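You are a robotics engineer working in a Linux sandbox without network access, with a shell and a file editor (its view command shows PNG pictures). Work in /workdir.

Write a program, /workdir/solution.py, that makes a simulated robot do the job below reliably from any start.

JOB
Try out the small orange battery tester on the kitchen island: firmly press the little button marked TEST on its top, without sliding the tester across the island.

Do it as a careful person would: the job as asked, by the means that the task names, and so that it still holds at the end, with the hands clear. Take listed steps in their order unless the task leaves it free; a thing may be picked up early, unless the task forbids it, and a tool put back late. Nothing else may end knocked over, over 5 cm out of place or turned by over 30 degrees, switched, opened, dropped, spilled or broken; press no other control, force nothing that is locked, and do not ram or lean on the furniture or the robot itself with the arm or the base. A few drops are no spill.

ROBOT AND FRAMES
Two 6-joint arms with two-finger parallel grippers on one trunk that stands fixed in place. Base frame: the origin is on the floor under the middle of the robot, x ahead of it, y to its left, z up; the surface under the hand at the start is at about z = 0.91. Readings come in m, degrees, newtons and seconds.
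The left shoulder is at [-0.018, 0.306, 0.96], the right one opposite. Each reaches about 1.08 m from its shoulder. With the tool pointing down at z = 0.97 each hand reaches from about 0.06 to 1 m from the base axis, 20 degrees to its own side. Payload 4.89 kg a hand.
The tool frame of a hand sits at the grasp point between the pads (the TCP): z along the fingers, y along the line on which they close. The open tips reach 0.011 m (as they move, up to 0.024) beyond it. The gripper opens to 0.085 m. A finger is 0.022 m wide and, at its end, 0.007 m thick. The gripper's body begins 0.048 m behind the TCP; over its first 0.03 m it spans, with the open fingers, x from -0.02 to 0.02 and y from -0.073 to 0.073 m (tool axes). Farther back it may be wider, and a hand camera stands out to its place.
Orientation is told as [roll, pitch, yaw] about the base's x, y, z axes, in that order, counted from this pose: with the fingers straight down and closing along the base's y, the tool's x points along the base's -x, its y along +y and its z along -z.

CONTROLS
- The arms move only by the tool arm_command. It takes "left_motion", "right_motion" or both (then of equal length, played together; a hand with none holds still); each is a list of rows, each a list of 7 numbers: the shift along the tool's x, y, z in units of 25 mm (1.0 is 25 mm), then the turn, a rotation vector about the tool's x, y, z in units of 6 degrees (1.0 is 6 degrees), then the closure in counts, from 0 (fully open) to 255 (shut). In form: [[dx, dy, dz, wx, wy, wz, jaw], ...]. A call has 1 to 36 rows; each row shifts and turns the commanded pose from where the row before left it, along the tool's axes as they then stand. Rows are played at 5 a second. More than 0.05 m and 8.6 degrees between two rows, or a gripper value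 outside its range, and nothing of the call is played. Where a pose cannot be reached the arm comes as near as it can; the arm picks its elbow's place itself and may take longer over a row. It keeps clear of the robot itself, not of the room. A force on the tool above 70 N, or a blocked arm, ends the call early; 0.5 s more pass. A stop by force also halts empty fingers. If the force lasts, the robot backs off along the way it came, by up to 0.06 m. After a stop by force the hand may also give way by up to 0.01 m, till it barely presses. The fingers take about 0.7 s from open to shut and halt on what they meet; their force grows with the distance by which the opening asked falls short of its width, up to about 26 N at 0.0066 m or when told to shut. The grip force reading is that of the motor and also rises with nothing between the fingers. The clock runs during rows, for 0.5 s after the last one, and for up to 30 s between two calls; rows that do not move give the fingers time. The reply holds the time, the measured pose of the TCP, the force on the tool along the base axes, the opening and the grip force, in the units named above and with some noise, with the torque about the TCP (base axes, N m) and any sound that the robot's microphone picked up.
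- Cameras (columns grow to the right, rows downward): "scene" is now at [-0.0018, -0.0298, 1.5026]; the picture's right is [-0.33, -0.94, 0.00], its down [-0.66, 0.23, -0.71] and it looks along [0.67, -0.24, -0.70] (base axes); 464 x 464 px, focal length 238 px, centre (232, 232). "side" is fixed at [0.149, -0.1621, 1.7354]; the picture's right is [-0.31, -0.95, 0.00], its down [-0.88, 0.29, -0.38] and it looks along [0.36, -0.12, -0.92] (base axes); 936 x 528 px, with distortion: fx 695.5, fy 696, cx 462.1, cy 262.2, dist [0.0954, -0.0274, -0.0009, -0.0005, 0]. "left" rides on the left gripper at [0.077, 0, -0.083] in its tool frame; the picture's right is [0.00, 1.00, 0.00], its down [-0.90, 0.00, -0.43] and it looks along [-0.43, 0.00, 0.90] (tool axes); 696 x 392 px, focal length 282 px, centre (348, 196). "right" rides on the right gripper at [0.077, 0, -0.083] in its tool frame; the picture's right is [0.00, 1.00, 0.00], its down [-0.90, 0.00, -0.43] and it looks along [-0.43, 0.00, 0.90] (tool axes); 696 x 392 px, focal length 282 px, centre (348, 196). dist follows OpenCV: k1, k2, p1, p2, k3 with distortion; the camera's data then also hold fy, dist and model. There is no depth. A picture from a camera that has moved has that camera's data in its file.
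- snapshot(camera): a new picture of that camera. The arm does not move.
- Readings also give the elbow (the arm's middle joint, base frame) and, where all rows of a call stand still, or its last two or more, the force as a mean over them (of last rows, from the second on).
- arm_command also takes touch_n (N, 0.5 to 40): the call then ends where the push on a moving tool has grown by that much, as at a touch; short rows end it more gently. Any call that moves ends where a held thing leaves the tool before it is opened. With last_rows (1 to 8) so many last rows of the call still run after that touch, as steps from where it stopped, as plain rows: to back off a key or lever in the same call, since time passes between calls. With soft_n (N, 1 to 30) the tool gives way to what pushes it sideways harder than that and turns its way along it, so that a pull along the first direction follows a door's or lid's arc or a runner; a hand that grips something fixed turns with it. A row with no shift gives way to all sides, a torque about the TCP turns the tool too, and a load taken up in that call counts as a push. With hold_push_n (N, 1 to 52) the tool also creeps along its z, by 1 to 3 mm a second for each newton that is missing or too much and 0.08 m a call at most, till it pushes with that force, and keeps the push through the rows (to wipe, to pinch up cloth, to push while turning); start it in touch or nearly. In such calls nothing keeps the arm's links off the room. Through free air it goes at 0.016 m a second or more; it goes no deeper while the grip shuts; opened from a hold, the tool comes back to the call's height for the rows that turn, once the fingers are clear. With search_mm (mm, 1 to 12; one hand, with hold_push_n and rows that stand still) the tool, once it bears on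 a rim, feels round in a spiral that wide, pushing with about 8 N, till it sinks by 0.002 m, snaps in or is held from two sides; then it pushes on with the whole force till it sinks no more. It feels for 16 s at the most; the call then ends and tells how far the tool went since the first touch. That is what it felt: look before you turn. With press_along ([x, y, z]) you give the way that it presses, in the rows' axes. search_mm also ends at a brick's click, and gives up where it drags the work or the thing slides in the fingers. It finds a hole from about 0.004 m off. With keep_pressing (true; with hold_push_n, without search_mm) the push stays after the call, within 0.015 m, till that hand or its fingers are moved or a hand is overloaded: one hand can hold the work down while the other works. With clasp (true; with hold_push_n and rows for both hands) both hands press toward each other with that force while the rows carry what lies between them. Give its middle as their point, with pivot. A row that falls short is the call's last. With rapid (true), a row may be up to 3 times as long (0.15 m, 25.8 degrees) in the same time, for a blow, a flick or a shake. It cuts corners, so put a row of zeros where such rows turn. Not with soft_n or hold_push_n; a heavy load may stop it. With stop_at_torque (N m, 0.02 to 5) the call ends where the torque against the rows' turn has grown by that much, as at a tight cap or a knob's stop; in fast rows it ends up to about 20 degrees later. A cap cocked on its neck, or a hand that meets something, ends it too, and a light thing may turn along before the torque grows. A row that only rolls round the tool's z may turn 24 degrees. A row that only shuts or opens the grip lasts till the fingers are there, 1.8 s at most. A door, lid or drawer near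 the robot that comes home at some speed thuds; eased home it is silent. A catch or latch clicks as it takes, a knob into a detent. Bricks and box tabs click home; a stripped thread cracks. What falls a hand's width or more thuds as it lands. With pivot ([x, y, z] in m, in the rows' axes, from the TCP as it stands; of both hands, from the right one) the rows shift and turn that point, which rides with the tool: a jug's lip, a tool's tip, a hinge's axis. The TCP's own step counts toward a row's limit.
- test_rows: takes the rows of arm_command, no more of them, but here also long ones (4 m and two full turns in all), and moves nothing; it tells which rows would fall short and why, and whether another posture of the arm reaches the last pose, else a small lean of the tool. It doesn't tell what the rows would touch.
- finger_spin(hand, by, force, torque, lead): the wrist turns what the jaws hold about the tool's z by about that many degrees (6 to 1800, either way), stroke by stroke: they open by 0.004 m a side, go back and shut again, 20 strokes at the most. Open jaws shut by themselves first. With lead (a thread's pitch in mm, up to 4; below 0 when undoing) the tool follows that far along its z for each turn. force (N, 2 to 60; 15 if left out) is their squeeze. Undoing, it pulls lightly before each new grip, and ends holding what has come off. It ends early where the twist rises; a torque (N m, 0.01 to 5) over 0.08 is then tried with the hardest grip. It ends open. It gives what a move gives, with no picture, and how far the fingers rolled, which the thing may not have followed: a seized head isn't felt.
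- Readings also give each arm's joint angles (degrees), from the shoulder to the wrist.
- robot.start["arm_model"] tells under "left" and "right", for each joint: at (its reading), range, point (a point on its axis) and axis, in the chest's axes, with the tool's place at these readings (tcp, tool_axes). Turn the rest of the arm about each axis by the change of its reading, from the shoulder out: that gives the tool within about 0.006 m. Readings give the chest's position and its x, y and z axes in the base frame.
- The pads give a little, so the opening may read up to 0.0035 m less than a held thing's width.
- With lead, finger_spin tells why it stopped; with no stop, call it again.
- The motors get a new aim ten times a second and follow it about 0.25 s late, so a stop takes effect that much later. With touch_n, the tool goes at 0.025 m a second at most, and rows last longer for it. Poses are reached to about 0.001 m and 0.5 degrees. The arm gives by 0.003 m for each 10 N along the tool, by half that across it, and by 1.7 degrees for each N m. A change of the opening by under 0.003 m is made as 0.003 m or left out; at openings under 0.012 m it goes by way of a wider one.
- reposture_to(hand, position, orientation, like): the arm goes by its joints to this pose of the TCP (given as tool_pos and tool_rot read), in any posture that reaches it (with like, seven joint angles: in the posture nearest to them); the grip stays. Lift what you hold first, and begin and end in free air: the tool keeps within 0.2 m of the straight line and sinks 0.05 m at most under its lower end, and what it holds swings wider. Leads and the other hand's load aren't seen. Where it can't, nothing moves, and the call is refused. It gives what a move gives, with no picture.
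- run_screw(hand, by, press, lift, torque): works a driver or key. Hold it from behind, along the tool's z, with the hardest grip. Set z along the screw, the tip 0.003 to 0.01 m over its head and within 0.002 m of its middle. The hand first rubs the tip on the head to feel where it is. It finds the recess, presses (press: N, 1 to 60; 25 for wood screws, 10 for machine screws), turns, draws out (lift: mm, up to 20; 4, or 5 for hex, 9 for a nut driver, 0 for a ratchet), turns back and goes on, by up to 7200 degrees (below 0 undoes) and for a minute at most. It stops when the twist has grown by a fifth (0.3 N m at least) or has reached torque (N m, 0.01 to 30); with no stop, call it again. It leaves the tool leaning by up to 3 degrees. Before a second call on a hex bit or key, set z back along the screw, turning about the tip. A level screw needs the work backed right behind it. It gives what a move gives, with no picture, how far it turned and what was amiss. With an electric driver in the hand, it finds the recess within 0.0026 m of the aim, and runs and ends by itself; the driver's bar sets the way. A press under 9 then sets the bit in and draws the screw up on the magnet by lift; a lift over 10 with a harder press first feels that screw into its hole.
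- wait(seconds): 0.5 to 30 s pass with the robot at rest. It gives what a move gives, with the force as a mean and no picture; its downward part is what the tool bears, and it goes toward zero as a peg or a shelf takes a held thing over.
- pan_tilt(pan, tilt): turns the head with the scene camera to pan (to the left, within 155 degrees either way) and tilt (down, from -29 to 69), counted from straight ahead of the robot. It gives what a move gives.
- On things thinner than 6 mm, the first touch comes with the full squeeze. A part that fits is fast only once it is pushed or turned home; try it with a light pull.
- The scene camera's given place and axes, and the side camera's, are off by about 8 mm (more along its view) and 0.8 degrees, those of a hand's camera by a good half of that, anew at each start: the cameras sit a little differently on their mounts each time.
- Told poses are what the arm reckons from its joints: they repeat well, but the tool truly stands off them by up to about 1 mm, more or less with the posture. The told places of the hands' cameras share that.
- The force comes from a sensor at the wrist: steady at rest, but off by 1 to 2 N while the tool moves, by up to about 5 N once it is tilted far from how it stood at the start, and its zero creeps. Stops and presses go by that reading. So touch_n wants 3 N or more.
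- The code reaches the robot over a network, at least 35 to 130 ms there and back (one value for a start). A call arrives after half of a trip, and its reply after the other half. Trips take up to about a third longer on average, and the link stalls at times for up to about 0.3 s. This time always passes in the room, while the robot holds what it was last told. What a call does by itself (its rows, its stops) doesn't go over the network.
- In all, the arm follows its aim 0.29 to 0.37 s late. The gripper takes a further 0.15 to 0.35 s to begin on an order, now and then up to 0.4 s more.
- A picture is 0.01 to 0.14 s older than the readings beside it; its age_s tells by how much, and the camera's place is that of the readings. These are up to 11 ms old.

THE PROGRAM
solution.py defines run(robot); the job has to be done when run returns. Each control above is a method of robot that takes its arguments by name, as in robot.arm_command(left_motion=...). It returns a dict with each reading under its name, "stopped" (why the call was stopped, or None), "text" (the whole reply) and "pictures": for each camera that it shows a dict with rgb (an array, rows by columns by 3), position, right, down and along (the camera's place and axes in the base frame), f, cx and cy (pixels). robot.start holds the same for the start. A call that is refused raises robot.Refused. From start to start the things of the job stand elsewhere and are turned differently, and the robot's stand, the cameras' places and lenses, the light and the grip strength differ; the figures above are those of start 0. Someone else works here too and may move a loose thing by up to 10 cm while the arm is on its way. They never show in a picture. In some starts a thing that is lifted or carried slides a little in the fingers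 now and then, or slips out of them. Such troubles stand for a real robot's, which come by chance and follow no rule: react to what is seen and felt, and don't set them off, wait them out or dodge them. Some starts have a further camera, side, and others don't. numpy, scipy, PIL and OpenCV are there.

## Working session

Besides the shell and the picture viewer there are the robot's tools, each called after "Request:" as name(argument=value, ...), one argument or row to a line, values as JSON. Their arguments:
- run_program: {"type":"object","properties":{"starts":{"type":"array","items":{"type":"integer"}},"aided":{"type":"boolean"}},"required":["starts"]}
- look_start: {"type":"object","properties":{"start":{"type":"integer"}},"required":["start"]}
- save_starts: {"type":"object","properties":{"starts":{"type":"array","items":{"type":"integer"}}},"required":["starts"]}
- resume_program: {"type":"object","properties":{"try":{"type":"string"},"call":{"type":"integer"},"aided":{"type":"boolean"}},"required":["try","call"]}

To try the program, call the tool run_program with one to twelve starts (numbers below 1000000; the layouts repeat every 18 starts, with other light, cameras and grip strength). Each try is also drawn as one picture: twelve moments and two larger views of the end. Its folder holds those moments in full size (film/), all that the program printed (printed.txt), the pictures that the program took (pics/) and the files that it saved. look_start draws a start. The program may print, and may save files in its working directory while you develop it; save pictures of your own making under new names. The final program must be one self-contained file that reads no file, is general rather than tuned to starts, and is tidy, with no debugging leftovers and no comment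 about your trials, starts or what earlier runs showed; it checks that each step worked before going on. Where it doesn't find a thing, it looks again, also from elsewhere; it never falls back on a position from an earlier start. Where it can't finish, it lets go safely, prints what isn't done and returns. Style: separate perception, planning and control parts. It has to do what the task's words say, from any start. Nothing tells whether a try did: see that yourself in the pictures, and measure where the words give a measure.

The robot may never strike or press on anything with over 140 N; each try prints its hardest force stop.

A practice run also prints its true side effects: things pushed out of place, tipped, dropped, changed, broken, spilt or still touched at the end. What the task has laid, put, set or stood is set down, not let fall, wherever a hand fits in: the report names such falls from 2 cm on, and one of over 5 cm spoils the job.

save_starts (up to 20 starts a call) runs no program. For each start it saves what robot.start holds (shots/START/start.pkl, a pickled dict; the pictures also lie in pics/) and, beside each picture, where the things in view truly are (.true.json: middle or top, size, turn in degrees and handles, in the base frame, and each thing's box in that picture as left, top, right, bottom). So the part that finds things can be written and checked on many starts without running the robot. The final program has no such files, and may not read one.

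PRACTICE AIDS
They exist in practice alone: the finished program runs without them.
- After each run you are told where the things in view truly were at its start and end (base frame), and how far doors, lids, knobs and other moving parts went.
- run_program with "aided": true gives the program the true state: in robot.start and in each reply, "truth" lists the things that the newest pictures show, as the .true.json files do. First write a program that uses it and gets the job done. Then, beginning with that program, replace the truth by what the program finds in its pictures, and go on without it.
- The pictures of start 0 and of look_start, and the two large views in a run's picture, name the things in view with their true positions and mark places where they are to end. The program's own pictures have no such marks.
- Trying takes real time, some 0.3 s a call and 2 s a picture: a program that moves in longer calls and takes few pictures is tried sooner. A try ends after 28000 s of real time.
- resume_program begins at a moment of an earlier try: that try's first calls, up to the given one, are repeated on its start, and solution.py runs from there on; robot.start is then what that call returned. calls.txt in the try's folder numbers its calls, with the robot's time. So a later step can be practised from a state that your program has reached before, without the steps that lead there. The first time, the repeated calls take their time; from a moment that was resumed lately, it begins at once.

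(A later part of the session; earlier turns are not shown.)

View /workdir/dev/rect.png

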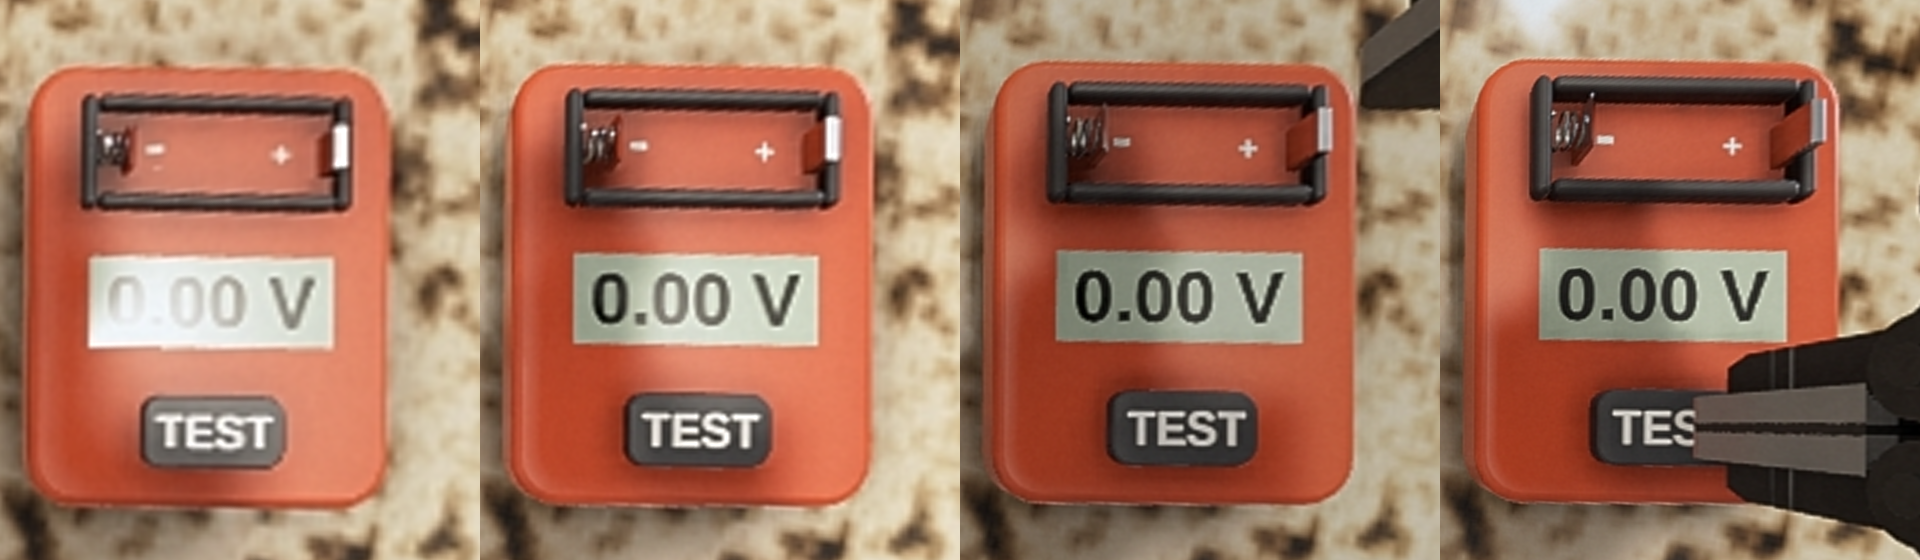

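View /workdir/dev/raw.png

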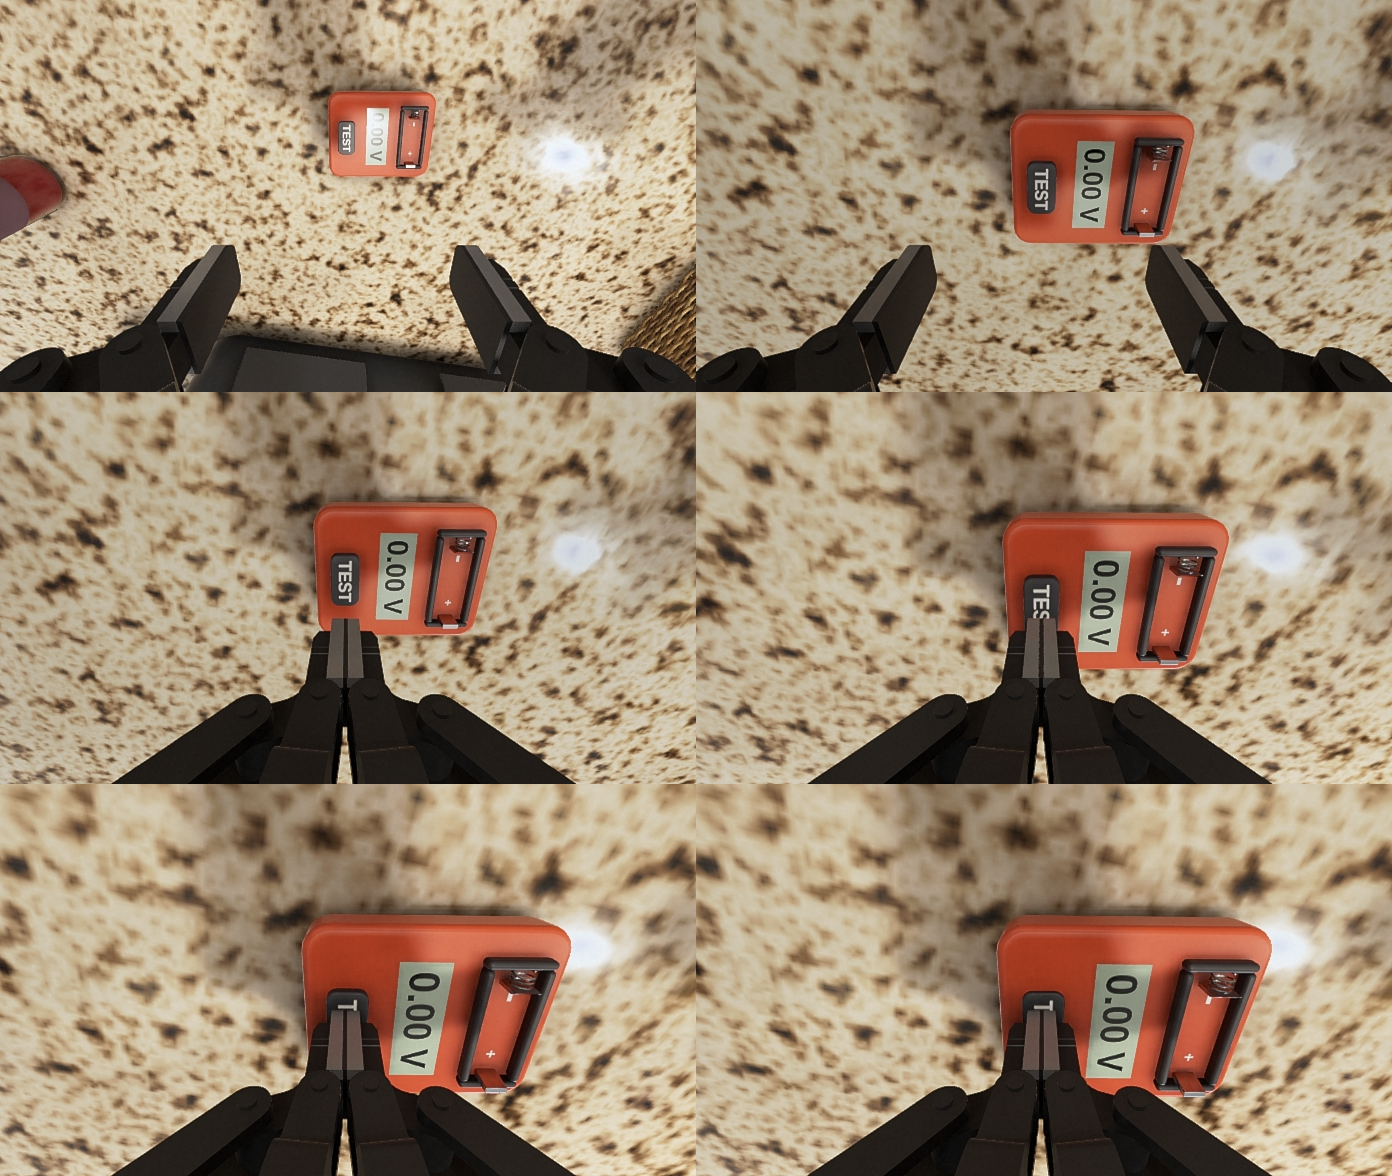

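```bash
cd /workdir; python3 -c "
import pickle,numpy as np,cv2
d=pickle.load(open('shots/13/start.pkl','rb'))
a=cv2.resize(d['pictures']['scene']['rgb'][:264,:,::-1],None,fx=2,fy=2,interpolation=cv2.INTER_CUBIC)
b=d['pictures']['side']['rgb'][:,:,::-1]
g=lambda im:(255*(im/255.)**0.6).astype(np.uint8)
cv2.imwrite('dev/t.png',np.vstack([g(a),g(b[:,:928])]))
for k,c in d['pictures'].items(): print(k,{a:b for a,b in c.items() if a!='rgb'})
"
```

```text
scene {'position': array([-0.0024,  0.0076,  1.4944]), 'right': array([ 0.09  , -0.9959,  0.    ]), 'down': array([-0.761 , -0.0688, -0.6451]), 'along': array([ 0.6425,  0.0581, -0.7641]), 'f': 229.2, 'cx': 232.0, 'cy': 232.0, 'age_s': 0.045}
right {'position': array([ 0.5267, -0.2739,  1.2055]), 'right': array([ 0.0011,  1.    , -0.0013]), 'down': array([ 9.029e-01, -5.000e-04,  4.299e-01]), 'along': array([ 0.4299, -0.0016, -0.9029]), 'f': 282.0, 'cx': 348.0, 'cy': 196.0, 'age_s': 0.044}
left {'position': array([0.3745, 0.1474, 1.2877]), 'right': array([-1.e-04,  1.e+00, -9.e-04]), 'down': array([9.027e-01, 4.000e-04, 4.305e-01]), 'along': array([ 4.305e-01, -9.000e-04, -9.027e-01]), 'f': 282.0, 'cx': 348.0, 'cy': 196.0, 'age_s': 0.036}
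side {'position': array([ 0.7952, -0.1456,  1.7638]), 'right': array([0.2887, 0.9574, 0.    ]), 'down': array([ 0.8951, -0.27  , -0.3548]), 'along': array([-0.3397,  0.1024, -0.9349]), 'f': 695.5, 'cx': 462.1, 'cy': 262.2, 'fy': 696.0, 'dist': array([ 0.0954, -0.0274, -0.0009, -0.0005,  0.    ]), 'model': 'radial', 'age_s': 0.094}
```

View /workdir/dev/t.png

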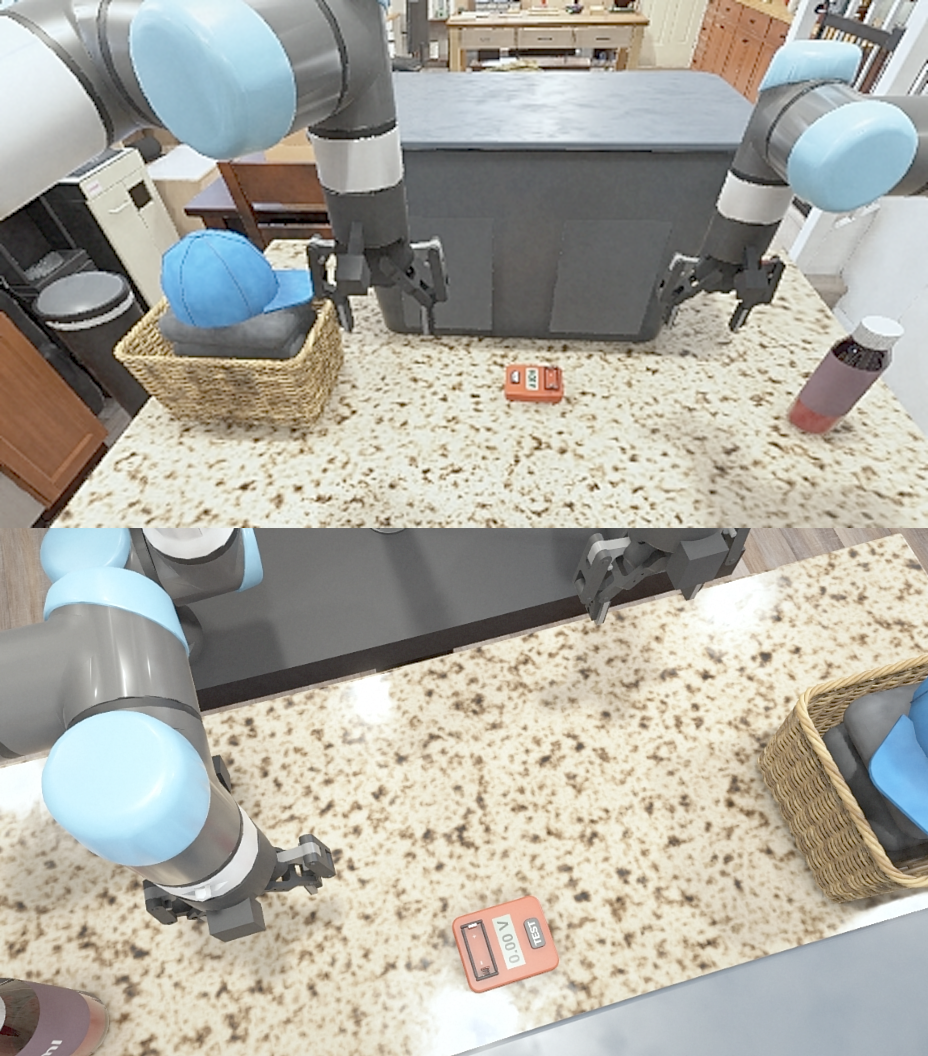

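Request:
save_starts(
  starts=[18,19,20,21,22,23,24,25,26,27,28,29,30,31,32,33,34,35],
)

```text
shots/18: start.pkl, pics/000_scene.true.json, pics/000_right.true.json, pics/000_left.true.json, pics/000_side.true.json
shots/19: start.pkl, pics/000_scene.true.json, pics/000_right.true.json, pics/000_left.true.json, pics/000_side.true.json
shots/20: start.pkl, pics/000_scene.true.json, pics/000_right.true.json, pics/000_left.true.json, pics/000_side.true.json
shots/21: start.pkl, pics/000_scene.true.json, pics/000_right.true.json, pics/000_left.true.json, pics/000_side.true.json
shots/22: start.pkl, pics/000_scene.true.json, pics/000_right.true.json, pics/000_left.true.json, pics/000_side.true.json
shots/23: start.pkl, pics/000_scene.true.json, pics/000_right.true.json, pics/000_left.true.json, pics/000_side.true.json
shots/24: start.pkl, pics/000_scene.true.json, pics/000_right.true.json, pics/000_left.true.json, pics/000_side.true.json
shots/25: start.pkl, pics/000_scene.true.json, pics/000_right.true.json, pics/000_left.true.json, pics/000_side.true.json
shots/26: start.pkl, pics/000_scene.true.json, pics/000_right.true.json, pics/000_left.true.json, pics/000_side.true.json
shots/27: start.pkl, pics/000_scene.true.json, pics/000_right.true.json, pics/000_left.true.json, pics/000_side.true.json
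shots/28: start.pkl, pics/000_scene.true.json, pics/000_right.true.json, pics/000_left.true.json, pics/000_side.true.json
shots/29: start.pkl, pics/000_scene.true.json, pics/000_right.true.json, pics/000_left.true.json, pics/000_side.true.json
shots/30: start.pkl, pics/000_scene.true.json, pics/000_right.true.json, pics/000_left.true.json, pics/000_side.true.json
shots/31: start.pkl, pics/000_scene.true.json, pics/000_right.true.json, pics/000_left.true.json, pics/000_side.true.json
shots/32: start.pkl, pics/000_scene.true.json, pics/000_right.true.json, pics/000_left.true.json, pics/000_side.true.json
shots/33: start.pkl, pics/000_scene.true.json, pics/000_right.true.json, pics/000_left.true.json, pics/000_side.true.json
shots/34: start.pkl, pics/000_scene.true.json, pics/000_right.true.json, pics/000_left.true.json, pics/000_side.true.json
shots/35: start.pkl, pics/000_scene.true.json, pics/000_right.true.json, pics/000_left.true.json, pics/000_side.true.json
```

```bash
cd /workdir; python3 -c "
import pickle,numpy as np,cv2,json,glob
d=pickle.load(open('shots/13/start.pkl','rb'))
def ray(c,u,v): return c['along']+c['right']*(u-c['cx'])/c['f']+c['down']*(v-c['cy'])/c['f']
def hit(c,u,v,z):
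    r=ray(c,u,v); return (c['position']+r*(z-c['position'][2])/r[2]).round(3)
sc=d['pictures']['scene'];sd=d['pictures']['side']
print('base',hit(sc,260,169,.91),hit(sc,195,166,.91),hit(sc,328,169,.91))
for z in (1.15,1.2,1.25,1.28,1.3,1.35): print(z,hit(sc,260,74,z),hit(sd,690,981-528,z))
for s in range(18,36):
    d=pickle.load(open(f'shots/{s}/start.pkl','rb'))
    T={o['name']:o for o in json.load(open(f'shots/{s}/pics/000_scene.true.json'))['things']}
    print(s,d['left_tool_pos'],d['right_tool_pos'],d['head pan, tilt'],T['battery tester']['centre'],T['battery tester']['yaw'],T['battery tester']['size'],T.get('lid',{}).get('centre'),[ (k,c['f']) for k,c in d['pictures'].items()])
"
```

```text
base [ 0.857 -0.037  0.91 ] [0.854 0.249 0.91 ] [ 0.883 -0.331  0.91 ]
1.15 [ 1.268 -0.01   1.15 ] [0.795 0.058 1.15 ]
1.2 [ 1.083 -0.007  1.2  ] [0.795 0.041 1.2  ]
1.25 [ 0.899 -0.005  1.25 ] [0.795 0.025 1.25 ]
1.28 [ 0.788 -0.003  1.28 ] [0.795 0.015 1.28 ]
1.3 [ 0.715 -0.002  1.3  ] [0.795 0.008 1.3  ]
1.35 [0.53 0.   1.35] [ 0.795 -0.008  1.35 ]
18 [0.4712, -0.0496, 1.1228] [0.5023, -0.5546, 1.2167] [-5.7, 59.4] [0.482, -0.195, 0.928] 12.0 [0.09, 0.11, 0.037] [0.63, -0.59, 1.096] [('scene', 209.4), ('right', 282.0), ('left', 282.0), ('side', 569.8)]
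19 [0.32, 0.4608, 1.2005] [0.3872, 0.0271, 1.2054] [12.3, 45.6] [0.436, 0.221, 0.928] -120.0 [0.09, 0.11, 0.037] None [('scene', 189.8), ('right', 282.0), ('left', 282.0), ('side', 695.5)]
20 [0.5367, 0.1624, 1.1681] [0.4872, -0.2776, 1.2277] [-7.3, 34.5] [0.561, -0.055, 0.928] 21.0 [0.09, 0.11, 0.037] [0.68, -0.54, 1.096] [('scene', 220.0), ('right', 282.0), ('left', 282.0), ('side', 695.5)]
21 [0.5414, 0.1459, 1.1628] [0.482, -0.2855, 1.1965] [8.0, 54.1] [0.547, -0.064, 0.928] 40.0 [0.09, 0.11, 0.037] [0.68, -0.54, 1.096] [('scene', 226.6), ('right', 282.0), ('left', 282.0), ('side', 695.5)]
22 [0.3879, -0.0213, 1.1819] [0.329, -0.4535, 1.1849] [-20.3, 46.7] [0.425, -0.321, 0.928] -86.0 [0.09, 0.11, 0.037] [0.68, -0.49, 1.096] [('scene', 233.2), ('right', 282.0), ('left', 282.0), ('side', 651.9)]
23 [0.4735, 0.0037, 1.1687] [0.5421, -0.496, 1.2157] [-9.4, 44.0] [0.399, -0.202, 0.928] 169.0 [0.09, 0.11, 0.037] [0.58, -0.59, 1.096] [('scene', 230.7), ('right', 282.0), ('left', 282.0), ('side', 695.5)]
24 [0.4689, 0.0701, 1.1869] [0.4533, -0.3307, 1.1985] [3.4, 52.9] [0.566, -0.142, 0.928] -103.0 [0.09, 0.11, 0.037] [0.68, -0.59, 1.096] [('scene', 185.0), ('right', 282.0), ('left', 282.0), ('side', 652.6)]
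25 [0.3811, 0.0718, 1.2141] [0.5107, -0.2303, 1.1545] [-19.7, 56.6] [0.458, -0.072, 0.928] -126.0 [0.09, 0.11, 0.037] [0.58, -0.49, 1.096] [('scene', 200.7), ('right', 282.0), ('left', 282.0), ('side', 695.5)]
26 [0.5069, 0.5764, 1.2009] [0.4718, 0.0454, 1.1747] [6.2, 48.1] [0.343, 0.171, 0.928] 144.0 [0.09, 0.11, 0.037] None [('scene', 178.8), ('right', 282.0), ('left', 282.0), ('side', 494.4)]
27 [0.4727, 0.0394, 1.1326] [0.5686, -0.5095, 1.1924] [-31.3, 54.1] [0.412, -0.183, 0.928] 175.0 [0.09, 0.11, 0.037] [0.68, -0.49, 1.096] [('scene', 178.8), ('right', 282.0), ('left', 282.0), ('side', 548.1)]
28 [0.533, 0.1737, 1.1537] [0.6442, -0.4207, 1.1241] [3.9, 50.4] [0.351, -0.011, 0.928] -7.0 [0.09, 0.11, 0.037] [0.58, -0.59, 1.096] [('scene', 189.9), ('right', 282.0), ('left', 282.0), ('side', 566.3)]
29 [0.5317, 0.1782, 1.1854] [0.583, -0.3162, 1.1234] [-16.9, 57.3] [0.452, -0.107, 0.928] 165.0 [0.09, 0.11, 0.037] [0.58, -0.54, 1.096] [('scene', 176.6), ('right', 282.0), ('left', 282.0), ('side', 673.9)]
30 [0.5488, 0.114, 1.1313] [0.4985, -0.4574, 1.225] [-26.7, 46.7] [0.567, -0.157, 0.928] 90.0 [0.09, 0.11, 0.037] [0.68, -0.49, 1.096] [('scene', 210.2), ('right', 282.0), ('left', 282.0), ('side', 695.5)]
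31 [0.6093, 0.2702, 1.1272] [0.4467, -0.1603, 1.2135] [6.8, 44.4] [0.687, -0.05, 0.928] 180.0 [0.09, 0.11, 0.037] [0.63, -0.54, 1.096] [('scene', 221.9), ('right', 282.0), ('left', 282.0), ('side', 695.5)]
32 [0.4571, 0.3238, 1.1356] [0.4564, -0.1266, 1.1795] [15.9, 53.9] [0.374, 0.017, 0.928] 153.0 [0.09, 0.11, 0.037] None [('scene', 180.8), ('right', 282.0), ('left', 282.0), ('side', 695.5)]
33 [0.462, 0.3174, 1.2194] [0.3865, -0.036, 1.1907] [28.0, 46.7] [0.446, 0.129, 0.928] 40.0 [0.09, 0.11, 0.037] None [('scene', 173.3), ('right', 282.0), ('left', 282.0), ('side', 666.8)]
34 [0.4746, 0.2987, 1.127] [0.4703, -0.0561, 1.1796] [11.7, 43.0] [0.46, 0.098, 0.928] 89.0 [0.09, 0.11, 0.037] None [('scene', 176.1), ('right', 282.0), ('left', 282.0), ('side', 695.5)]
35 [0.474, -0.0199, 1.1781] [0.4741, -0.534, 1.1691] [-31.0, 40.9] [0.418, -0.255, 0.928] -126.0 [0.09, 0.11, 0.037] [0.63, -0.54, 1.096] [('scene', 184.2), ('right', 282.0), ('left', 282.0), ('side', 568.2)]
```

```bash
cd /workdir; cp solution.py dev/probe.py; cat > solution.py <<'EOF'
"""Press the TEST button of the orange battery tester on the kitchen island.

Lengths are in m, angles in degrees and forces in N; places are in the base frame.
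"""
from collections import namedtuple

import cv2
import numpy as np
from scipy import ndimage, optimize
from scipy.spatial import cKDTree
from scipy.spatial.transform import Rotation

UP = np.array([0.0, 0.0, 1.0])

# The island and the tester. The tester's y runs from its button to its battery bay.
ISLAND_Z = 0.91
FACE_Z = ISLAND_Z + 0.024
RAIL_Z = FACE_Z + 0.005
BUTTON_Z = FACE_Z + 0.005
BODY_HALF = (0.045, 0.055)
BUTTON_Y, BUTTON_HALF = -0.036, (0.018, 0.009)
DISPLAY_Y, DISPLAY_HALF = -0.004, (0.030, 0.011)
BAY_Y, BAY_HALF, BAY_INNER_HALF = 0.032, (0.034, 0.015), (0.028, 0.009)

# The hand, in its tool frame.
OPEN, SHUT = 0, 255
FINGERS_DOWN = np.diag([-1.0, 1.0, -1.0])
TIP_HALF = np.array([0.011, 0.007])
TIP_REACH_OPEN, TIP_REACH_SHUT = 0.011, 0.024
CAMERA_MOUNT = {"position": np.array([0.077, 0.0, -0.083]), "right": np.array([0.0, 1.0, 0.0]),
                "down": np.array([-0.903, 0.0, -0.429]), "along": np.array([-0.429, 0.0, 0.903])}
HAND_BALLS = np.array([[0.0, 0.035, -0.05, 0.035], [0.0, -0.035, -0.05, 0.035],
                       [0.077, 0.0, -0.083, 0.03], [0.0, 0.0, -0.25, 0.075]])
SIDE = {"left": 1.0, "right": -1.0}

Pose = namedtuple("Pose", "position axes")
Sighting = namedtuple("Sighting", "centre yaw button eye score")


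class Setback(Exception):
    """A step did not work; the job may be taken up again from a new look."""


def turn(vector):
    """The rotation matrix of a rotation vector in degrees."""
    return Rotation.from_rotvec(vector, degrees=True).as_matrix()


def gap(a, b):
    """The level distance between two places."""
    return float(np.linalg.norm(a[:2] - b[:2]))


# ---------------------------------------------------------------- perception

MIN_FAR_SCORE, MIN_NEAR_SCORE = 0.6, 0.7


def project(camera, points):
    """The pixels (column, row) of points; those outside the lens's field go far off the picture."""
    rays = points - camera["position"]
    depth = rays @ camera["along"]
    x = rays @ camera["right"] / np.maximum(depth, 1e-3)
    y = rays @ camera["down"] / np.maximum(depth, 1e-3)
    r2 = x * x + y * y
    seen = depth > 1e-3
    if camera.get("dist") is not None:
        k1, k2, p1, p2, k3 = camera["dist"]
        seen &= r2 < 1.5 * (camera["cx"] ** 2 + camera["cy"] ** 2) / camera["f"] ** 2
        radial = 1 + r2 * (k1 + r2 * (k2 + r2 * k3))
        x, y = (x * radial + 2 * p1 * x * y + p2 * (r2 + 2 * x * x),
                y * radial + 2 * p2 * x * y + p1 * (r2 + 2 * y * y))
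    pixels = np.stack([camera["cx"] + camera["f"] * x,
                       camera["cy"] + camera.get("fy", camera["f"]) * y], axis=-1)
    return np.where(seen[..., None], pixels, -1e4)


def level_grid(xs, ys, z):
    x, y = np.meshgrid(xs, ys, indexing="ij")
    return np.stack([x, y, np.full_like(x, z)], axis=-1)


def within(points, middle_y, half):
    """Which points, in the tester's frame, lie in a rectangle on its centre line."""
    return (np.abs(points[..., 0]) < half[0]) & (np.abs(points[..., 1] - middle_y) < half[1])


def face_pattern():
    """Points on and around the tester, in its frame, and whether each is orange."""
    points = level_grid(np.arange(-0.059, 0.06, 0.002), np.arange(-0.070, 0.071, 0.002) + 0.0005,
                        FACE_Z).reshape(-1, 3)
    face = within(points, 0, np.subtract(BODY_HALF, 0.003))
    around = ~within(points, 0, np.add(BODY_HALF, 0.006))
    button = within(points, BUTTON_Y, BUTTON_HALF)
    rails = within(points, BAY_Y, BAY_HALF) & ~within(points, BAY_Y, BAY_INNER_HALF)
    orange = face & ~button & ~rails & ~within(points, DISPLAY_Y, DISPLAY_HALF)
    points[button, 2] = BUTTON_Z
    points[rails, 2] = RAIL_Z
    points[around, 2] = (ISLAND_Z + FACE_Z) / 2
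    return points[face | around], orange[face | around].astype(float)


PATTERN_POINTS, PATTERN_ORANGE = face_pattern()


class View:
    """One picture. For a hand's camera, opening is that of the fingers, which hide a part of it."""

    def __init__(self, camera, opening=None):
        self.camera = camera
        red, green, blue = np.moveaxis(camera["rgb"].astype(np.float32), -1, 0)
        orange = np.clip((red - 2 * green + blue) / (red + green + blue + 60) / 0.15, 0, 1)
        hidden = np.zeros(red.shape, bool) if opening is None else self._fingers(opening)
        self.orange = np.where(hidden, np.nan, cv2.GaussianBlur(orange, (0, 0), 0.8))
        self.pale = np.where(hidden, np.nan, np.minimum(red, blue))

    def _fingers(self, opening):
        mount = {**self.camera, **CAMERA_MOUNT}
        reach = np.interp(opening, [0.0, 0.085], [TIP_REACH_SHUT, TIP_REACH_OPEN]) + 0.003
        inner = opening / 2 - 0.005
        mask = np.zeros(self.camera["rgb"].shape[:2], np.uint8)
        for side in (-1, 1):
            tip = [[x, side * y, reach] for x in (-0.013, 0.013) for y in (inner, inner + 0.022)]
            root = [[x, side * y, -0.05] for x in (-0.024, 0.024) for y in (inner / 3, 0.08)]
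            outline = project(mount, np.array(tip + root)).astype(np.int32)
            cv2.fillConvexPoly(mask, cv2.convexHull(outline), 1)
        mask[-20:] = 1
        return mask > 0

    def sample(self, image, points):
        """The image's values at these places; NaN where they are not in view."""
        pixels = project(self.camera, points)
        return ndimage.map_coordinates(image, [pixels[..., 1], pixels[..., 0]], order=1, cval=np.nan)


def pattern_score(view, x, y, yaw):
    """The correlation of the picture with the tester's face at this place and turn."""
    values = view.sample(view.orange, PATTERN_POINTS @ turn(yaw * UP).T + [x, y, 0.0])
    seen = np.isfinite(values)
    if seen.mean() < 0.55:
        return 0.0
    a, b = values[seen] - values[seen].mean(), PATTERN_ORANGE[seen] - PATTERN_ORANGE[seen].mean()
    return float(a @ b / (np.linalg.norm(a) * np.linalg.norm(b) + 1e-9))


def orange_patches(view):
    """The middles of the orange patches at the island's height that are about the tester's size."""
    cell = 0.004
    grid = level_grid(np.arange(0.15, 1.05, cell), np.arange(-0.9, 0.9, cell), FACE_Z)
    orange = ndimage.binary_closing(view.sample(view.orange, grid) > 0.5, iterations=2)
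    labels, count = ndimage.label(ndimage.binary_opening(ndimage.binary_fill_holes(orange), iterations=2))
    shares = np.bincount(labels.ravel()) * cell ** 2 / (4 * np.prod(BODY_HALF))
    return [grid[labels == k].mean(axis=0) for k in range(1, count + 1) if 0.4 < shares[k] < 2.5]


def fit_tester(view, guess):
    """The best fit of the tester's face near a place, with both of its ends tried as the button's."""
    def misfit(p):
        return -pattern_score(view, p[0] / 1000, p[1] / 1000, p[2])

    def refine(p):
        simplex = p + np.vstack([np.zeros(3), 4 * np.eye(3)])
        return optimize.minimize(misfit, p, method="Nelder-Mead",
                                 options={"initial_simplex": simplex, "xatol": 0.05, "fatol": 1e-3})

    shifts = (-16, -8, 0, 8, 16)
    trials = [np.array([guess[0] * 1000 + dx, guess[1] * 1000 + dy, yaw])
              for dx in shifts for dy in shifts for yaw in range(0, 360, 15)]
    first = refine(min(trials, key=misfit))
    best = min(first, refine(first.x + [0, 0, 180]), key=lambda fit: fit.fun)
    centre, yaw = np.array([best.x[0] / 1000, best.x[1] / 1000, 0.0]), best.x[2]
    button = centre + turn(yaw * UP) @ [0.0, BUTTON_Y, BUTTON_Z]
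    return Sighting(centre, yaw, button, view.camera["position"], -best.fun)


def find_tester(views, min_score):
    """The best sighting of the tester in these views, or None."""
    fits = [fit_tester(view, patch) for view in views for patch in orange_patches(view)]
    return max((fit for fit in fits if fit.score >= min_score), key=lambda fit: fit.score, default=None)


def find_clutter(view, tester):
    """The places (x, y) beside and behind the tester where something covers the pale island top."""
    x, y, _ = tester.button
    cell = 0.004
    grid = level_grid(np.arange(x - 0.04, x + 0.3, cell), np.arange(y - 0.3, y + 0.3, cell), ISLAND_Z)
    pale = view.sample(view.pale, grid)
    own = within((grid - tester.centre) @ turn(tester.yaw * UP), 0, np.add(BODY_HALF, 0.02))
    dark = (pale < 0.45 * np.nanpercentile(pale, 80)) & ~own
    covered = ndimage.uniform_filter(dark.astype(float), 7) > 0.8
    labels, _ = ndimage.label(covered)
    large = np.bincount(labels.ravel()) * cell ** 2 > 0.0012
    return grid[covered & large[labels]][:, :2]


def cancel_camera_offset(sightings, poses):
    """The button's place from two looks with the hand turned differently about its own axis.

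    An error in the camera's mounting turns with the hand while the button stays, so the two can be
    told apart. Returns the place and the size of that error.
    """
    blocks = []
    for sighting, pose in zip(sightings, poses):
        ray = sighting.button - sighting.eye
        onto_face = np.eye(3) - np.outer(ray / ray[2], UP)
        blocks.append(np.hstack([np.eye(2), (onto_face @ pose.axes)[:2, :2]]))
    solved = np.linalg.solve(np.vstack(blocks), np.concatenate([s.button[:2] for s in sightings]))
    return np.append(solved[:2], BUTTON_Z), float(np.linalg.norm(solved[2:]))


# ------------------------------------------------------------------ planning

TRAVEL_Z = 1.25
TRAVEL_REACH = 0.62
OVERVIEW_Z = 1.16
LOOK_DISTANCE, HOVER_DISTANCE = 0.085, 0.02
LOOK_TWIST = 50.0
CLUTTER_FLARE = 0.2
CLEARANCE = 0.02


def choose_hand(tester):
    return "left" if tester.button[1] > 0 else "right"


def upright(x, y, z):
    return Pose(np.array([x, y, z]), FINGERS_DOWN)


def parking_pose(hand):
    return upright(0.38, SIDE[hand] * 0.55, TRAVEL_Z)


def overview_route(hand, button):
    """A high pose within easy reach, then a lower one that shows the tester and its surroundings."""
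    spot = np.array([max(button[0] - 0.1, 0.3), button[1]])
    arm_foot = np.array([0.06, SIDE[hand] * 0.42])
    out = spot - arm_foot
    high = arm_foot + out * min(1.0, TRAVEL_REACH / np.linalg.norm(out))
    return upright(*high, TRAVEL_Z), upright(*spot, OVERVIEW_Z)


def pointing_pose(button, axes, distance):
    """The pose whose tool axis points at the button, the shut fingertips this far from it."""
    return Pose(button - axes[:, 2] * (distance + TIP_REACH_SHUT), axes)


def pressing_pose(button, axes, height):
    """The pose with the lowest part of the shut fingertips this high over the button's middle."""
    lowest = np.append(TIP_HALF * np.clip(-axes[2, :2] / 0.1, -1, 1), TIP_REACH_SHUT)
    return Pose(button + height * UP - axes @ lowest, axes)


def choose_axes(tester, clutter):
    """The tool's axes for the press, and for a look from another turn of the hand.

    Upright with the fingertips along the button if there is room; else leaning away from the clutter,
    which is taken to be tall and to widen upward.
    """
    along_button = (tester.yaw + 90) % 180 - 90
    leans = [np.zeros(3)] + [lean * np.array([np.sin(way), -np.cos(way), 0.0])
                             for lean in (10, 18, 25) for way in np.radians([0, 45, -45, 90, -90])]
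    options = [(lean, yaw) for lean in leans for yaw in (along_button, 0.0)]
    nearest = cKDTree(clutter) if len(clutter) else None

    def axes_of(lean, yaw):
        return turn(lean) @ turn(yaw * UP) @ FINGERS_DOWN

    def room(option):
        if nearest is None:
            return CLEARANCE
        pose = pressing_pose(tester.button, axes_of(*option), 0.0)
        balls = pose.position + HAND_BALLS[:, :3] @ pose.axes.T
        free = nearest.query(balls[:, :2])[0] - HAND_BALLS[:, 3] - CLUTTER_FLARE * (balls[:, 2] - ISLAND_Z)
        return min(free.min(), CLEARANCE)

    lean, yaw = max(options, key=room)
    return axes_of(lean, yaw), axes_of(lean, yaw - np.copysign(LOOK_TWIST, yaw))


def pose_error(pose, goal):
    """The distance and the angle from a pose to its goal."""
    angle = Rotation.from_matrix(pose.axes.T @ goal.axes).magnitude()
    return float(np.linalg.norm(goal.position - pose.position)), float(np.degrees(angle))


def row_count(pose, goal):
    distance, angle = pose_error(pose, goal)
    return int(np.clip(np.ceil(max(distance / 0.03, angle / 6)), 1, 36))


def straight_rows(pose, goal, count, jaw):
    """Rows for arm_command that lead the tool to the goal on a straight line, turning evenly."""
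    shift = (goal.position - pose.position) / count
    twist = Rotation.from_matrix(pose.axes.T @ goal.axes).as_rotvec(degrees=True) / count
    return [[*((pose.axes @ turn(k * twist)).T @ shift / 0.025).tolist(), *(twist / 6).tolist(), jaw]
            for k in range(count)]


# ------------------------------------------------------------------- control

ATTEMPTS = 5
GUARD_N = 8.0
TOUCH_N, FIRM_N, PAST_CLICK_N, MAX_PUSH_N = 1.2, 12.0, 5.0, 45.0
PRESS_STEP = 0.0015
HEIGHT_TOLERANCE = 0.005
MAX_CAMERA_OFFSET = 0.016
MAX_DRIFT = 0.007
HEAD_VIEWS = ((0, 50), (35, 50), (-35, 50), (0, 30), (0, 65))


class Body:
    """The robot's arms and cameras, with the newest readings."""

    def __init__(self, robot):
        self.robot = robot
        self.readings = robot.start
        self.jaw = {hand: OPEN for hand in SIDE}

    def pose(self, hand):
        axes = Rotation.from_euler("xyz", self.readings[f"{hand}_tool_rot"], degrees=True).as_matrix()
        return Pose(np.array(self.readings[f"{hand}_tool_pos"]), axes @ FINGERS_DOWN)

    def force(self, hand):
        return np.array(self.readings.get(f"{hand}_mean force", self.readings[f"{hand}_force"]))

    def view(self, name, picture):
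        return View(picture, self.readings[f"{name}_gripper_width"] if name in SIDE else None)

    def look(self, name):
        return self.view(name, self.robot.snapshot(camera=name)["pictures"][name])

    def wait(self, seconds):
        self.readings = self.robot.wait(seconds=seconds)

    def play(self, motions, **options):
        self.readings = self.robot.arm_command(
            **{f"{hand}_motion": rows for hand, rows in motions.items()}, **options)

    def move(self, goals, guarded=False):
        """Takes each hand to its goal and checks that it arrived; a guarded move ends at a touch."""
        for _ in range(3):
            count = max(row_count(self.pose(hand), goal) for hand, goal in goals.items())
            self.play({hand: straight_rows(self.pose(hand), goal, count, self.jaw[hand])
                       + [[0.0] * 6 + [self.jaw[hand]]] * (count < 36) for hand, goal in goals.items()},
                      **({"touch_n": GUARD_N} if guarded else {}))
            if self.readings["stopped"]:
                raise Setback(f"a move was stopped: {self.readings['stopped']}")
            errors = [pose_error(self.pose(hand), goal) for hand, goal in goals.items()]
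            if all(distance < 0.003 and angle < 1.5 for distance, angle in errors):
                return
        raise Setback("the hand did not reach its goal")

    def shift(self, hand, by):
        """Shifts the commanded pose by a short way and lets the force settle."""
        pose, jaw = self.pose(hand), self.jaw[hand]
        goal = Pose(pose.position + by, pose.axes)
        self.play({hand: straight_rows(pose, goal, row_count(pose, goal), jaw) + [[0.0] * 6 + [jaw]] * 2})

    def set_jaw(self, hand, jaw):
        if self.jaw[hand] != jaw:
            self.jaw[hand] = jaw
            self.play({hand: [[0.0] * 6 + [jaw]] * 4})
        if (self.readings[f"{hand}_gripper_width"] < 0.005) != (jaw == SHUT):
            raise Setback("the fingers did not follow")

    def heard_click(self):
        return any(line.startswith("heard") and "click" in line for line in self.readings["text"].splitlines())

    def back_off(self, hand, to_z):
        """Draws the hand back along its own axis to about this height, if it is lower."""
        pose = self.pose(hand)
        rise = to_z - pose.position[2]
        if rise > 0.01 and pose.axes[2, 2] < -0.99:
            self.move({hand: Pose(pose.position + rise * UP, pose.axes)})
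        elif rise > 0.01:
            self.move({hand: Pose(pose.position - rise * pose.axes[:, 2], pose.axes)})


def search(body):
    """Looks for the tester with the arms out of the way: with the head, then with each hand."""
    for hand in SIDE:
        body.back_off(hand, TRAVEL_Z)
    body.move({hand: parking_pose(hand) for hand in SIDE})
    for pan, tilt in HEAD_VIEWS:
        body.readings = body.robot.pan_tilt(pan=pan, tilt=tilt)
        tester = find_tester([body.look("scene")], MIN_FAR_SCORE)
        if tester:
            return tester
    for hand in SIDE:
        for y in (0.4, 0.1):
            body.move({hand: upright(0.38, SIDE[hand] * y, TRAVEL_Z)})
            tester = find_tester([body.look(hand)], MIN_FAR_SCORE)
            if tester:
                return tester
        body.move({hand: parking_pose(hand)})
    raise Setback("the tester is nowhere to be seen")


def sight(body, hand):
    """A sure sighting of the tester by this hand's camera, and the view that gave it."""
    for _ in range(2):
        view = body.look(hand)
        tester = find_tester([view], MIN_NEAR_SCORE)
        if tester:
            return tester, view
    raise Setback("the hand's camera does not show the tester")


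def survey(body, hand, tester):
    """Parks the other hand and looks at the tester and its surroundings from above."""
    other = "right" if hand == "left" else "left"
    for each in SIDE:
        body.back_off(each, TRAVEL_Z)
    body.set_jaw(hand, OPEN)
    body.move({other: parking_pose(other)})
    for pose in overview_route(hand, tester.button):
        body.move({hand: pose})
    tester, view = sight(body, hand)
    return tester, find_clutter(view, tester)


def take_aim(body, hand, tester, clutter):
    """Brings the shut fingertips just over the button; returns its place and the close sighting."""
    axes, other_axes = choose_axes(tester, clutter)
    body.set_jaw(hand, SHUT)
    sightings, poses = [], []
    for each in (other_axes, axes):
        body.move({hand: pointing_pose(tester.button, each, LOOK_DISTANCE)}, guarded=True)
        sightings.append(sight(body, hand)[0])
        poses.append(body.pose(hand))
        if gap(sightings[-1].button, tester.button) > 2 * MAX_CAMERA_OFFSET:
            raise Setback("the tester has been moved")
    button, offset = cancel_camera_offset(sightings, poses)
    print("DBG", tester, sightings, button, offset, len(clutter), axes.round(2).tolist())
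    if offset > MAX_CAMERA_OFFSET:
        raise Setback("two looks at the tester disagree")
    body.move({hand: pressing_pose(button, axes, HOVER_DISTANCE)}, guarded=True)
    last = sight(body, hand)[0]
    print("DBG", last)
    if gap(last.button, sightings[-1].button) > MAX_DRIFT:
        raise Setback("the tester has been moved")
    return button, axes, last


def press(body, hand, button, axes):
    """Pushes straight down in short steps till the button has clicked and is held firmly; lifts off."""
    body.move({hand: pressing_pose(button, axes, HEIGHT_TOLERANCE)}, guarded=True)
    body.wait(0.5)
    unloaded = body.force(hand)[2]
    lowest = pressing_pose(button, axes, -2 * HEIGHT_TOLERANCE).position[2]
    wanted, clicked, push, depth = MAX_PUSH_N, False, 0.0, 0.0
    try:
        while push < wanted and body.pose(hand).position[2] > lowest and depth < 0.04:
            body.shift(hand, -PRESS_STEP * UP)
            depth += PRESS_STEP
            push = body.force(hand)[2] - unloaded
            print("DBG", body.pose(hand).position, body.force(hand), body.heard_click())
            if body.readings["stopped"]:
                raise Setback(f"the press was stopped: {body.readings['stopped']}")
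            if body.heard_click() and not clicked:
                wanted, clicked = float(np.clip(push + PAST_CLICK_N, FIRM_N, MAX_PUSH_N)), True
        if not clicked or push < FIRM_N:
            raise Setback("the button did not click home")
        body.wait(0.5)
    finally:
        body.shift(hand, (depth + HOVER_DISTANCE - HEIGHT_TOLERANCE) * UP)
    return push


def run(robot):
    body = Body(robot)
    tester = find_tester([body.view(*item) for item in robot.start["pictures"].items()], MIN_FAR_SCORE)
    for _ in range(ATTEMPTS):
        try:
            tester = tester or search(body)
            hand = choose_hand(tester)
            tester, clutter = survey(body, hand, tester)
            button, axes, before = take_aim(body, hand, tester, clutter)
            push = press(body, hand, button, axes)
            after = sight(body, hand)[0]
            print(f"TEST clicked and was held with {push:.0f} N; slid {gap(after.centre, before.centre)*1000:.1f} mm")
            body.back_off(hand, OVERVIEW_Z)
            return
        except (Setback, robot.Refused) as trouble:
            print(f"Looking again: {trouble}")
            tester = None
    print("Not done")
EOF
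cat > dev/eval.py <<'EOF'
import sys,pickle,json,time,numpy as np,glob
sys.path.insert(0,'.')
import solution as S
ss=[int(a) for a in sys.argv[1:]] or sorted(int(p.split('/')[1]) for p in glob.glob('shots/*'))
for s in ss:
    d=pickle.load(open(f'shots/{s}/start.pkl','rb'))
    T={o['name']:o for o in json.load(open(f'shots/{s}/pics/000_scene.true.json'))['things']}
    c=np.array(T['battery tester']['centre']);yaw=T['battery tester']['yaw'];b=np.array(T['battery tester test button']['centre'])
    out=f'{s:3d} ';t=time.time()
    for n in ('scene','side','left','right'):
        if n not in d['pictures']: continue
        v=S.View(d['pictures'][n],d[n+'_gripper_width'] if n in S.SIDE else None)
        fits=[S.fit_tester(v,p) for p in S.orange_patches(v)]
        good=[f for f in fits if S.gap(f.centre,c)<0.05]; bad=[f.score for f in fits if S.gap(f.centre,c)>=0.05]
        if good:
            f=max(good,key=lambda f:f.score); e=(f.button-b)*1000
            out+=f'|{n[:2]} {f.score:.2f} {e[0]:4.0f} {e[1]:4.0f} {(f.yaw-yaw+180)%360-180:4.0f}'
        else: out+=f'|{n[:2]} '+' '*19
        out+=f' x{max(bad):.2f}' if bad else ' '*6
    print(out,f'{time.time()-t:.1f}s')
EOF
python3 dev/eval.py
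```

```text
  0 |sc 0.74   -2   11   -2 x0.46|si 0.90  -14   -1   -1 x0.42|le 0.88    3   -6   -0      |ri 0.85   -4   -2   -1       1.5s
  1 |sc 0.74    6    4    1 x0.43|si 0.86    1    1   -1      |le 0.84    1  -12   -0 x0.44|ri 0.87    5    2    1       1.1s
  2 |sc 0.65   -6   14   -0 x0.44|si 0.88    1    2   -0      |le 0.85    1   -2    0      |ri 0.65  -38   15  -96 x0.42 1.1s
  3 |sc 0.71   -3   -0   -1 x0.42|si 0.91    7   -2   -0      |le 0.87    2   -1   -1 x0.58|ri 0.85  -12    6   -0 x0.61 1.3s
  4 |sc 0.76    8   17    0 x0.38|si 0.88   -4   -2   -0 x0.49|le 0.81   -1   -2    0 x0.37|ri 0.85    6   -5    1       1.3s
  5 |sc 0.74    2   10    0 x0.41|si 0.86   -1   -4    0 x0.46|le 0.86   -3   -1   -1      |ri 0.82   -1    2   -0 x0.50 1.7s
  6 |sc 0.79   -4   -3    1 x0.44|si 0.86    3    5    1      |le 0.86    1   -1    0      |ri                     x0.41 0.9s
  7 |sc 0.73   40   -2   -1 x0.42|si 0.88   -1   -4   -1      |le 0.90   -4   -0   -1      |ri 0.89   -0   -1   -0 x0.37 1.1s
  8 |sc 0.77    3    4    1 x0.31|si 0.86    8    3   -0      |le 0.60  -40    9   82 x0.46|ri                           1.1s
  9 |sc 0.78  -10   11    1 x0.43|si 0.50  -30  -47   91      |le 0.86   -3   -5    1      |ri                     x0.38 0.9s
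 10 |sc 0.70    9   10   -1 x0.45|si 0.82    7    2   -0 x0.49|le 0.90   -3    1    1      |ri 0.88    4   -2    1 x0.44 1.3s
 11 |sc 0.74  -14    6    1 x0.42|si 0.85   -5   -5    0      |le 0.87   -0   -7   -0      |ri 0.85    3   -0   -0 x0.42 1.2s
 12 |sc 0.69   -8    2    1 x0.32|si 0.88   -1   -6    0 x0.48|le 0.84   -9    9    1      |ri 0.54  -47   25   87       1.1s
 13 |sc 0.69    3  -12    2 x0.44|si 0.90    4  -11    0 x0.51|le                          |ri 0.84    3   -0    1 x0.43 1.2s
 14 |sc 0.74   12    5    1 x0.45|si 0.88   -2   -5    0 x0.51|le 0.88    2   -2   -1      |ri 0.88    2    1    1 x0.51 1.5s
 15 |sc 0.70    3   14   -0 x0.44|si 0.90    9   -6    0      |le 0.89    1    0   -1      |ri 0.89    2    0   -1       1.1s
 16 |sc 0.72   -5   15    0 x0.44|si 0.89  -11   -6    0      |le 0.86   -2    1   -0      |ri 0.90   -8   -4   -1 x0.46 1.1s
 17 |sc 0.79    1   13    0 x0.44|si 0.90  -15   13   -0      |le 0.87    2   -0   -0 x0.50|ri                           0.9s
 18 |sc 0.73   -6   13   -1 x0.43|si 0.88   13   -9   -0 x0.43|le 0.86   -4  -12   -1      |ri 0.86   -3   10   -0 x0.48 1.3s
 19 |sc 0.76    2   13    1 x0.41|si 0.91   -0    3    1      |le 0.85    4   -7    0 x0.46|ri 0.86   -2   -3    1       1.1s
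 20 |sc 0.72   15    6    0 x0.42|si 0.89   -9    1   -0      |le 0.84    2   -8    0      |ri 0.88    1    2   -0       0.9s
 21 |sc 0.73   -8    4   -1      |si 0.89    4    7   -1      |le 0.85    2   -3    0      |ri 0.86    5   -3   -1       0.7s
 22 |sc 0.77    6    3   -1 x0.43|si 0.91    7    1    0      |le 0.80   -5   -1   -0 x0.32|ri 0.85    5    5    1 x0.44 1.2s
 23 |sc 0.76    3   -3   -0 x0.43|si                          |le 0.88    1    3    0      |ri                           0.7s
 24 |sc 0.76    8   -6    0 x0.39|si 0.92   -8    6   -0      |le 0.86    2   -7    0      |ri 0.88    6    2   -1       0.9s
 25 |sc 0.76    7   -1    0 x0.38|si 0.87  -10    6   -1      |le 0.86   -1    2   -1      |ri 0.91    7    1   -0 x0.41 1.3s
 26 |sc 0.75   -8   14    1 x0.43|si 0.85   -9   14    1      |le                          |ri 0.91    3   -0   -0       1.2s
 27 |sc 0.74   -2   -5    0 x0.39|si 0.47  -30  -49   91 x0.34|le 0.86    2    2    0      |ri                     x0.47 1.1s
 28 |sc 0.76    9    3   -1 x0.45|si 0.85   -4   -0    0 x0.45|le                          |ri                     x0.50 1.1s
 29 |sc 0.73    7   15    0 x0.45|si 0.85   -6    2    1 x0.42|le 0.86    0    3   -0      |ri                     x0.42 1.2s
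 30 |sc 0.70   -7    3   -0 x0.39|si 0.88    4    2    1 x0.32|le 0.80    3   -4    0      |ri 0.83   -4   -0   -0 x0.43 1.2s
 31 |sc 0.71    2   -5    0 x0.45|si 0.90    2    0    1 x0.40|le 0.84   -1   -5   -0      |ri 0.76    0    4    1 x0.38 1.2s
 32 |sc 0.73  -12    2    1 x0.47|si 0.86    6    1    1      |le 0.95    7   11    1 x0.59|ri 0.86   -3   -2    0 x0.35 1.2s
 33 |sc                     x0.28|si 0.86    5    6   -1      |le 0.86   -4   -1   -0 x0.55|ri 0.86    2   -8   -1 x0.62 1.0s
 34 |sc 0.70   23   -2    1 x0.44|si 0.91    4    1   -1      |le 0.90    3   -2    0      |ri 0.89   -0   -1   -1       1.0s
 35 |sc 0.78   -2  -10   -0 x0.39|si 0.86    1   -3    0 x0.39|le 0.87   -3    4   -0      |ri 0.88   -2    5   -1 x0.43 1.4s
```

```bash
cd /workdir; cat > dev/clut.py <<'EOF'
import sys,pickle,json,time,numpy as np,glob,cv2
sys.path.insert(0,'.')
import solution as S
def draw(cam,opening,label):
    v=S.View(cam,opening); im=cam['rgb'][:,:,::-1].copy()
    cs,_=cv2.findContours(np.isnan(v.pale).astype(np.uint8),cv2.RETR_LIST,cv2.CHAIN_APPROX_SIMPLE); cv2.drawContours(im,cs,-1,(0,255,0),1)
    t=S.find_tester([v],0.6)
    if t:
        C=S.find_clutter(v,t)
        for p in S.project(cam,np.c_[C,np.full(len(C),.91)]): cv2.circle(im,tuple(np.int32(p)),1,(255,0,255),-1)
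        cv2.circle(im,tuple(np.int32(np.round(S.project(cam,t.button[None])[0]))),3,(255,255,0),-1)
        ax,_=S.choose_axes(t,C)
        label+=f' s={t.score:.2f} z={ax[:,2].round(2)} d={np.linalg.norm(C-t.button[:2],axis=1).min() if len(C) else 9:.3f}'
    cv2.putText(im,label,(5,20),0,0.6,(255,0,0),2); return im
if __name__=='__main__':
    ims=[]
    for s,n in [(1,'right'),(13,'right'),(31,'left'),(31,'right'),(26,'right'),(33,'left'),(7,'left')]:
        d=pickle.load(open(f'shots/{s}/start.pkl','rb'))
        ims.append(draw(d['pictures'][n],d[n+'_gripper_width'],f'{s}{n}'))
    d=pickle.load(open(f'shots/33/start.pkl','rb')); z=np.zeros_like(ims[0]); z[:,:464]=d['pictures']['scene']['rgb'][40:432,:,::-1]; ims.append(z)
    log=pickle.load(open('runs/002_start0/log.pkl','rb'))
    for i in (3,4): ims.append(draw(log[i][2]['pictures']['right'],0.0,'shut'))
    cv2.imwrite('dev/t.png',np.vstack([np.hstack(ims[i:i+2]) for i in range(0,len(ims),2)]))
EOF
python3 dev/clut.py
```

```text
(no output)
```

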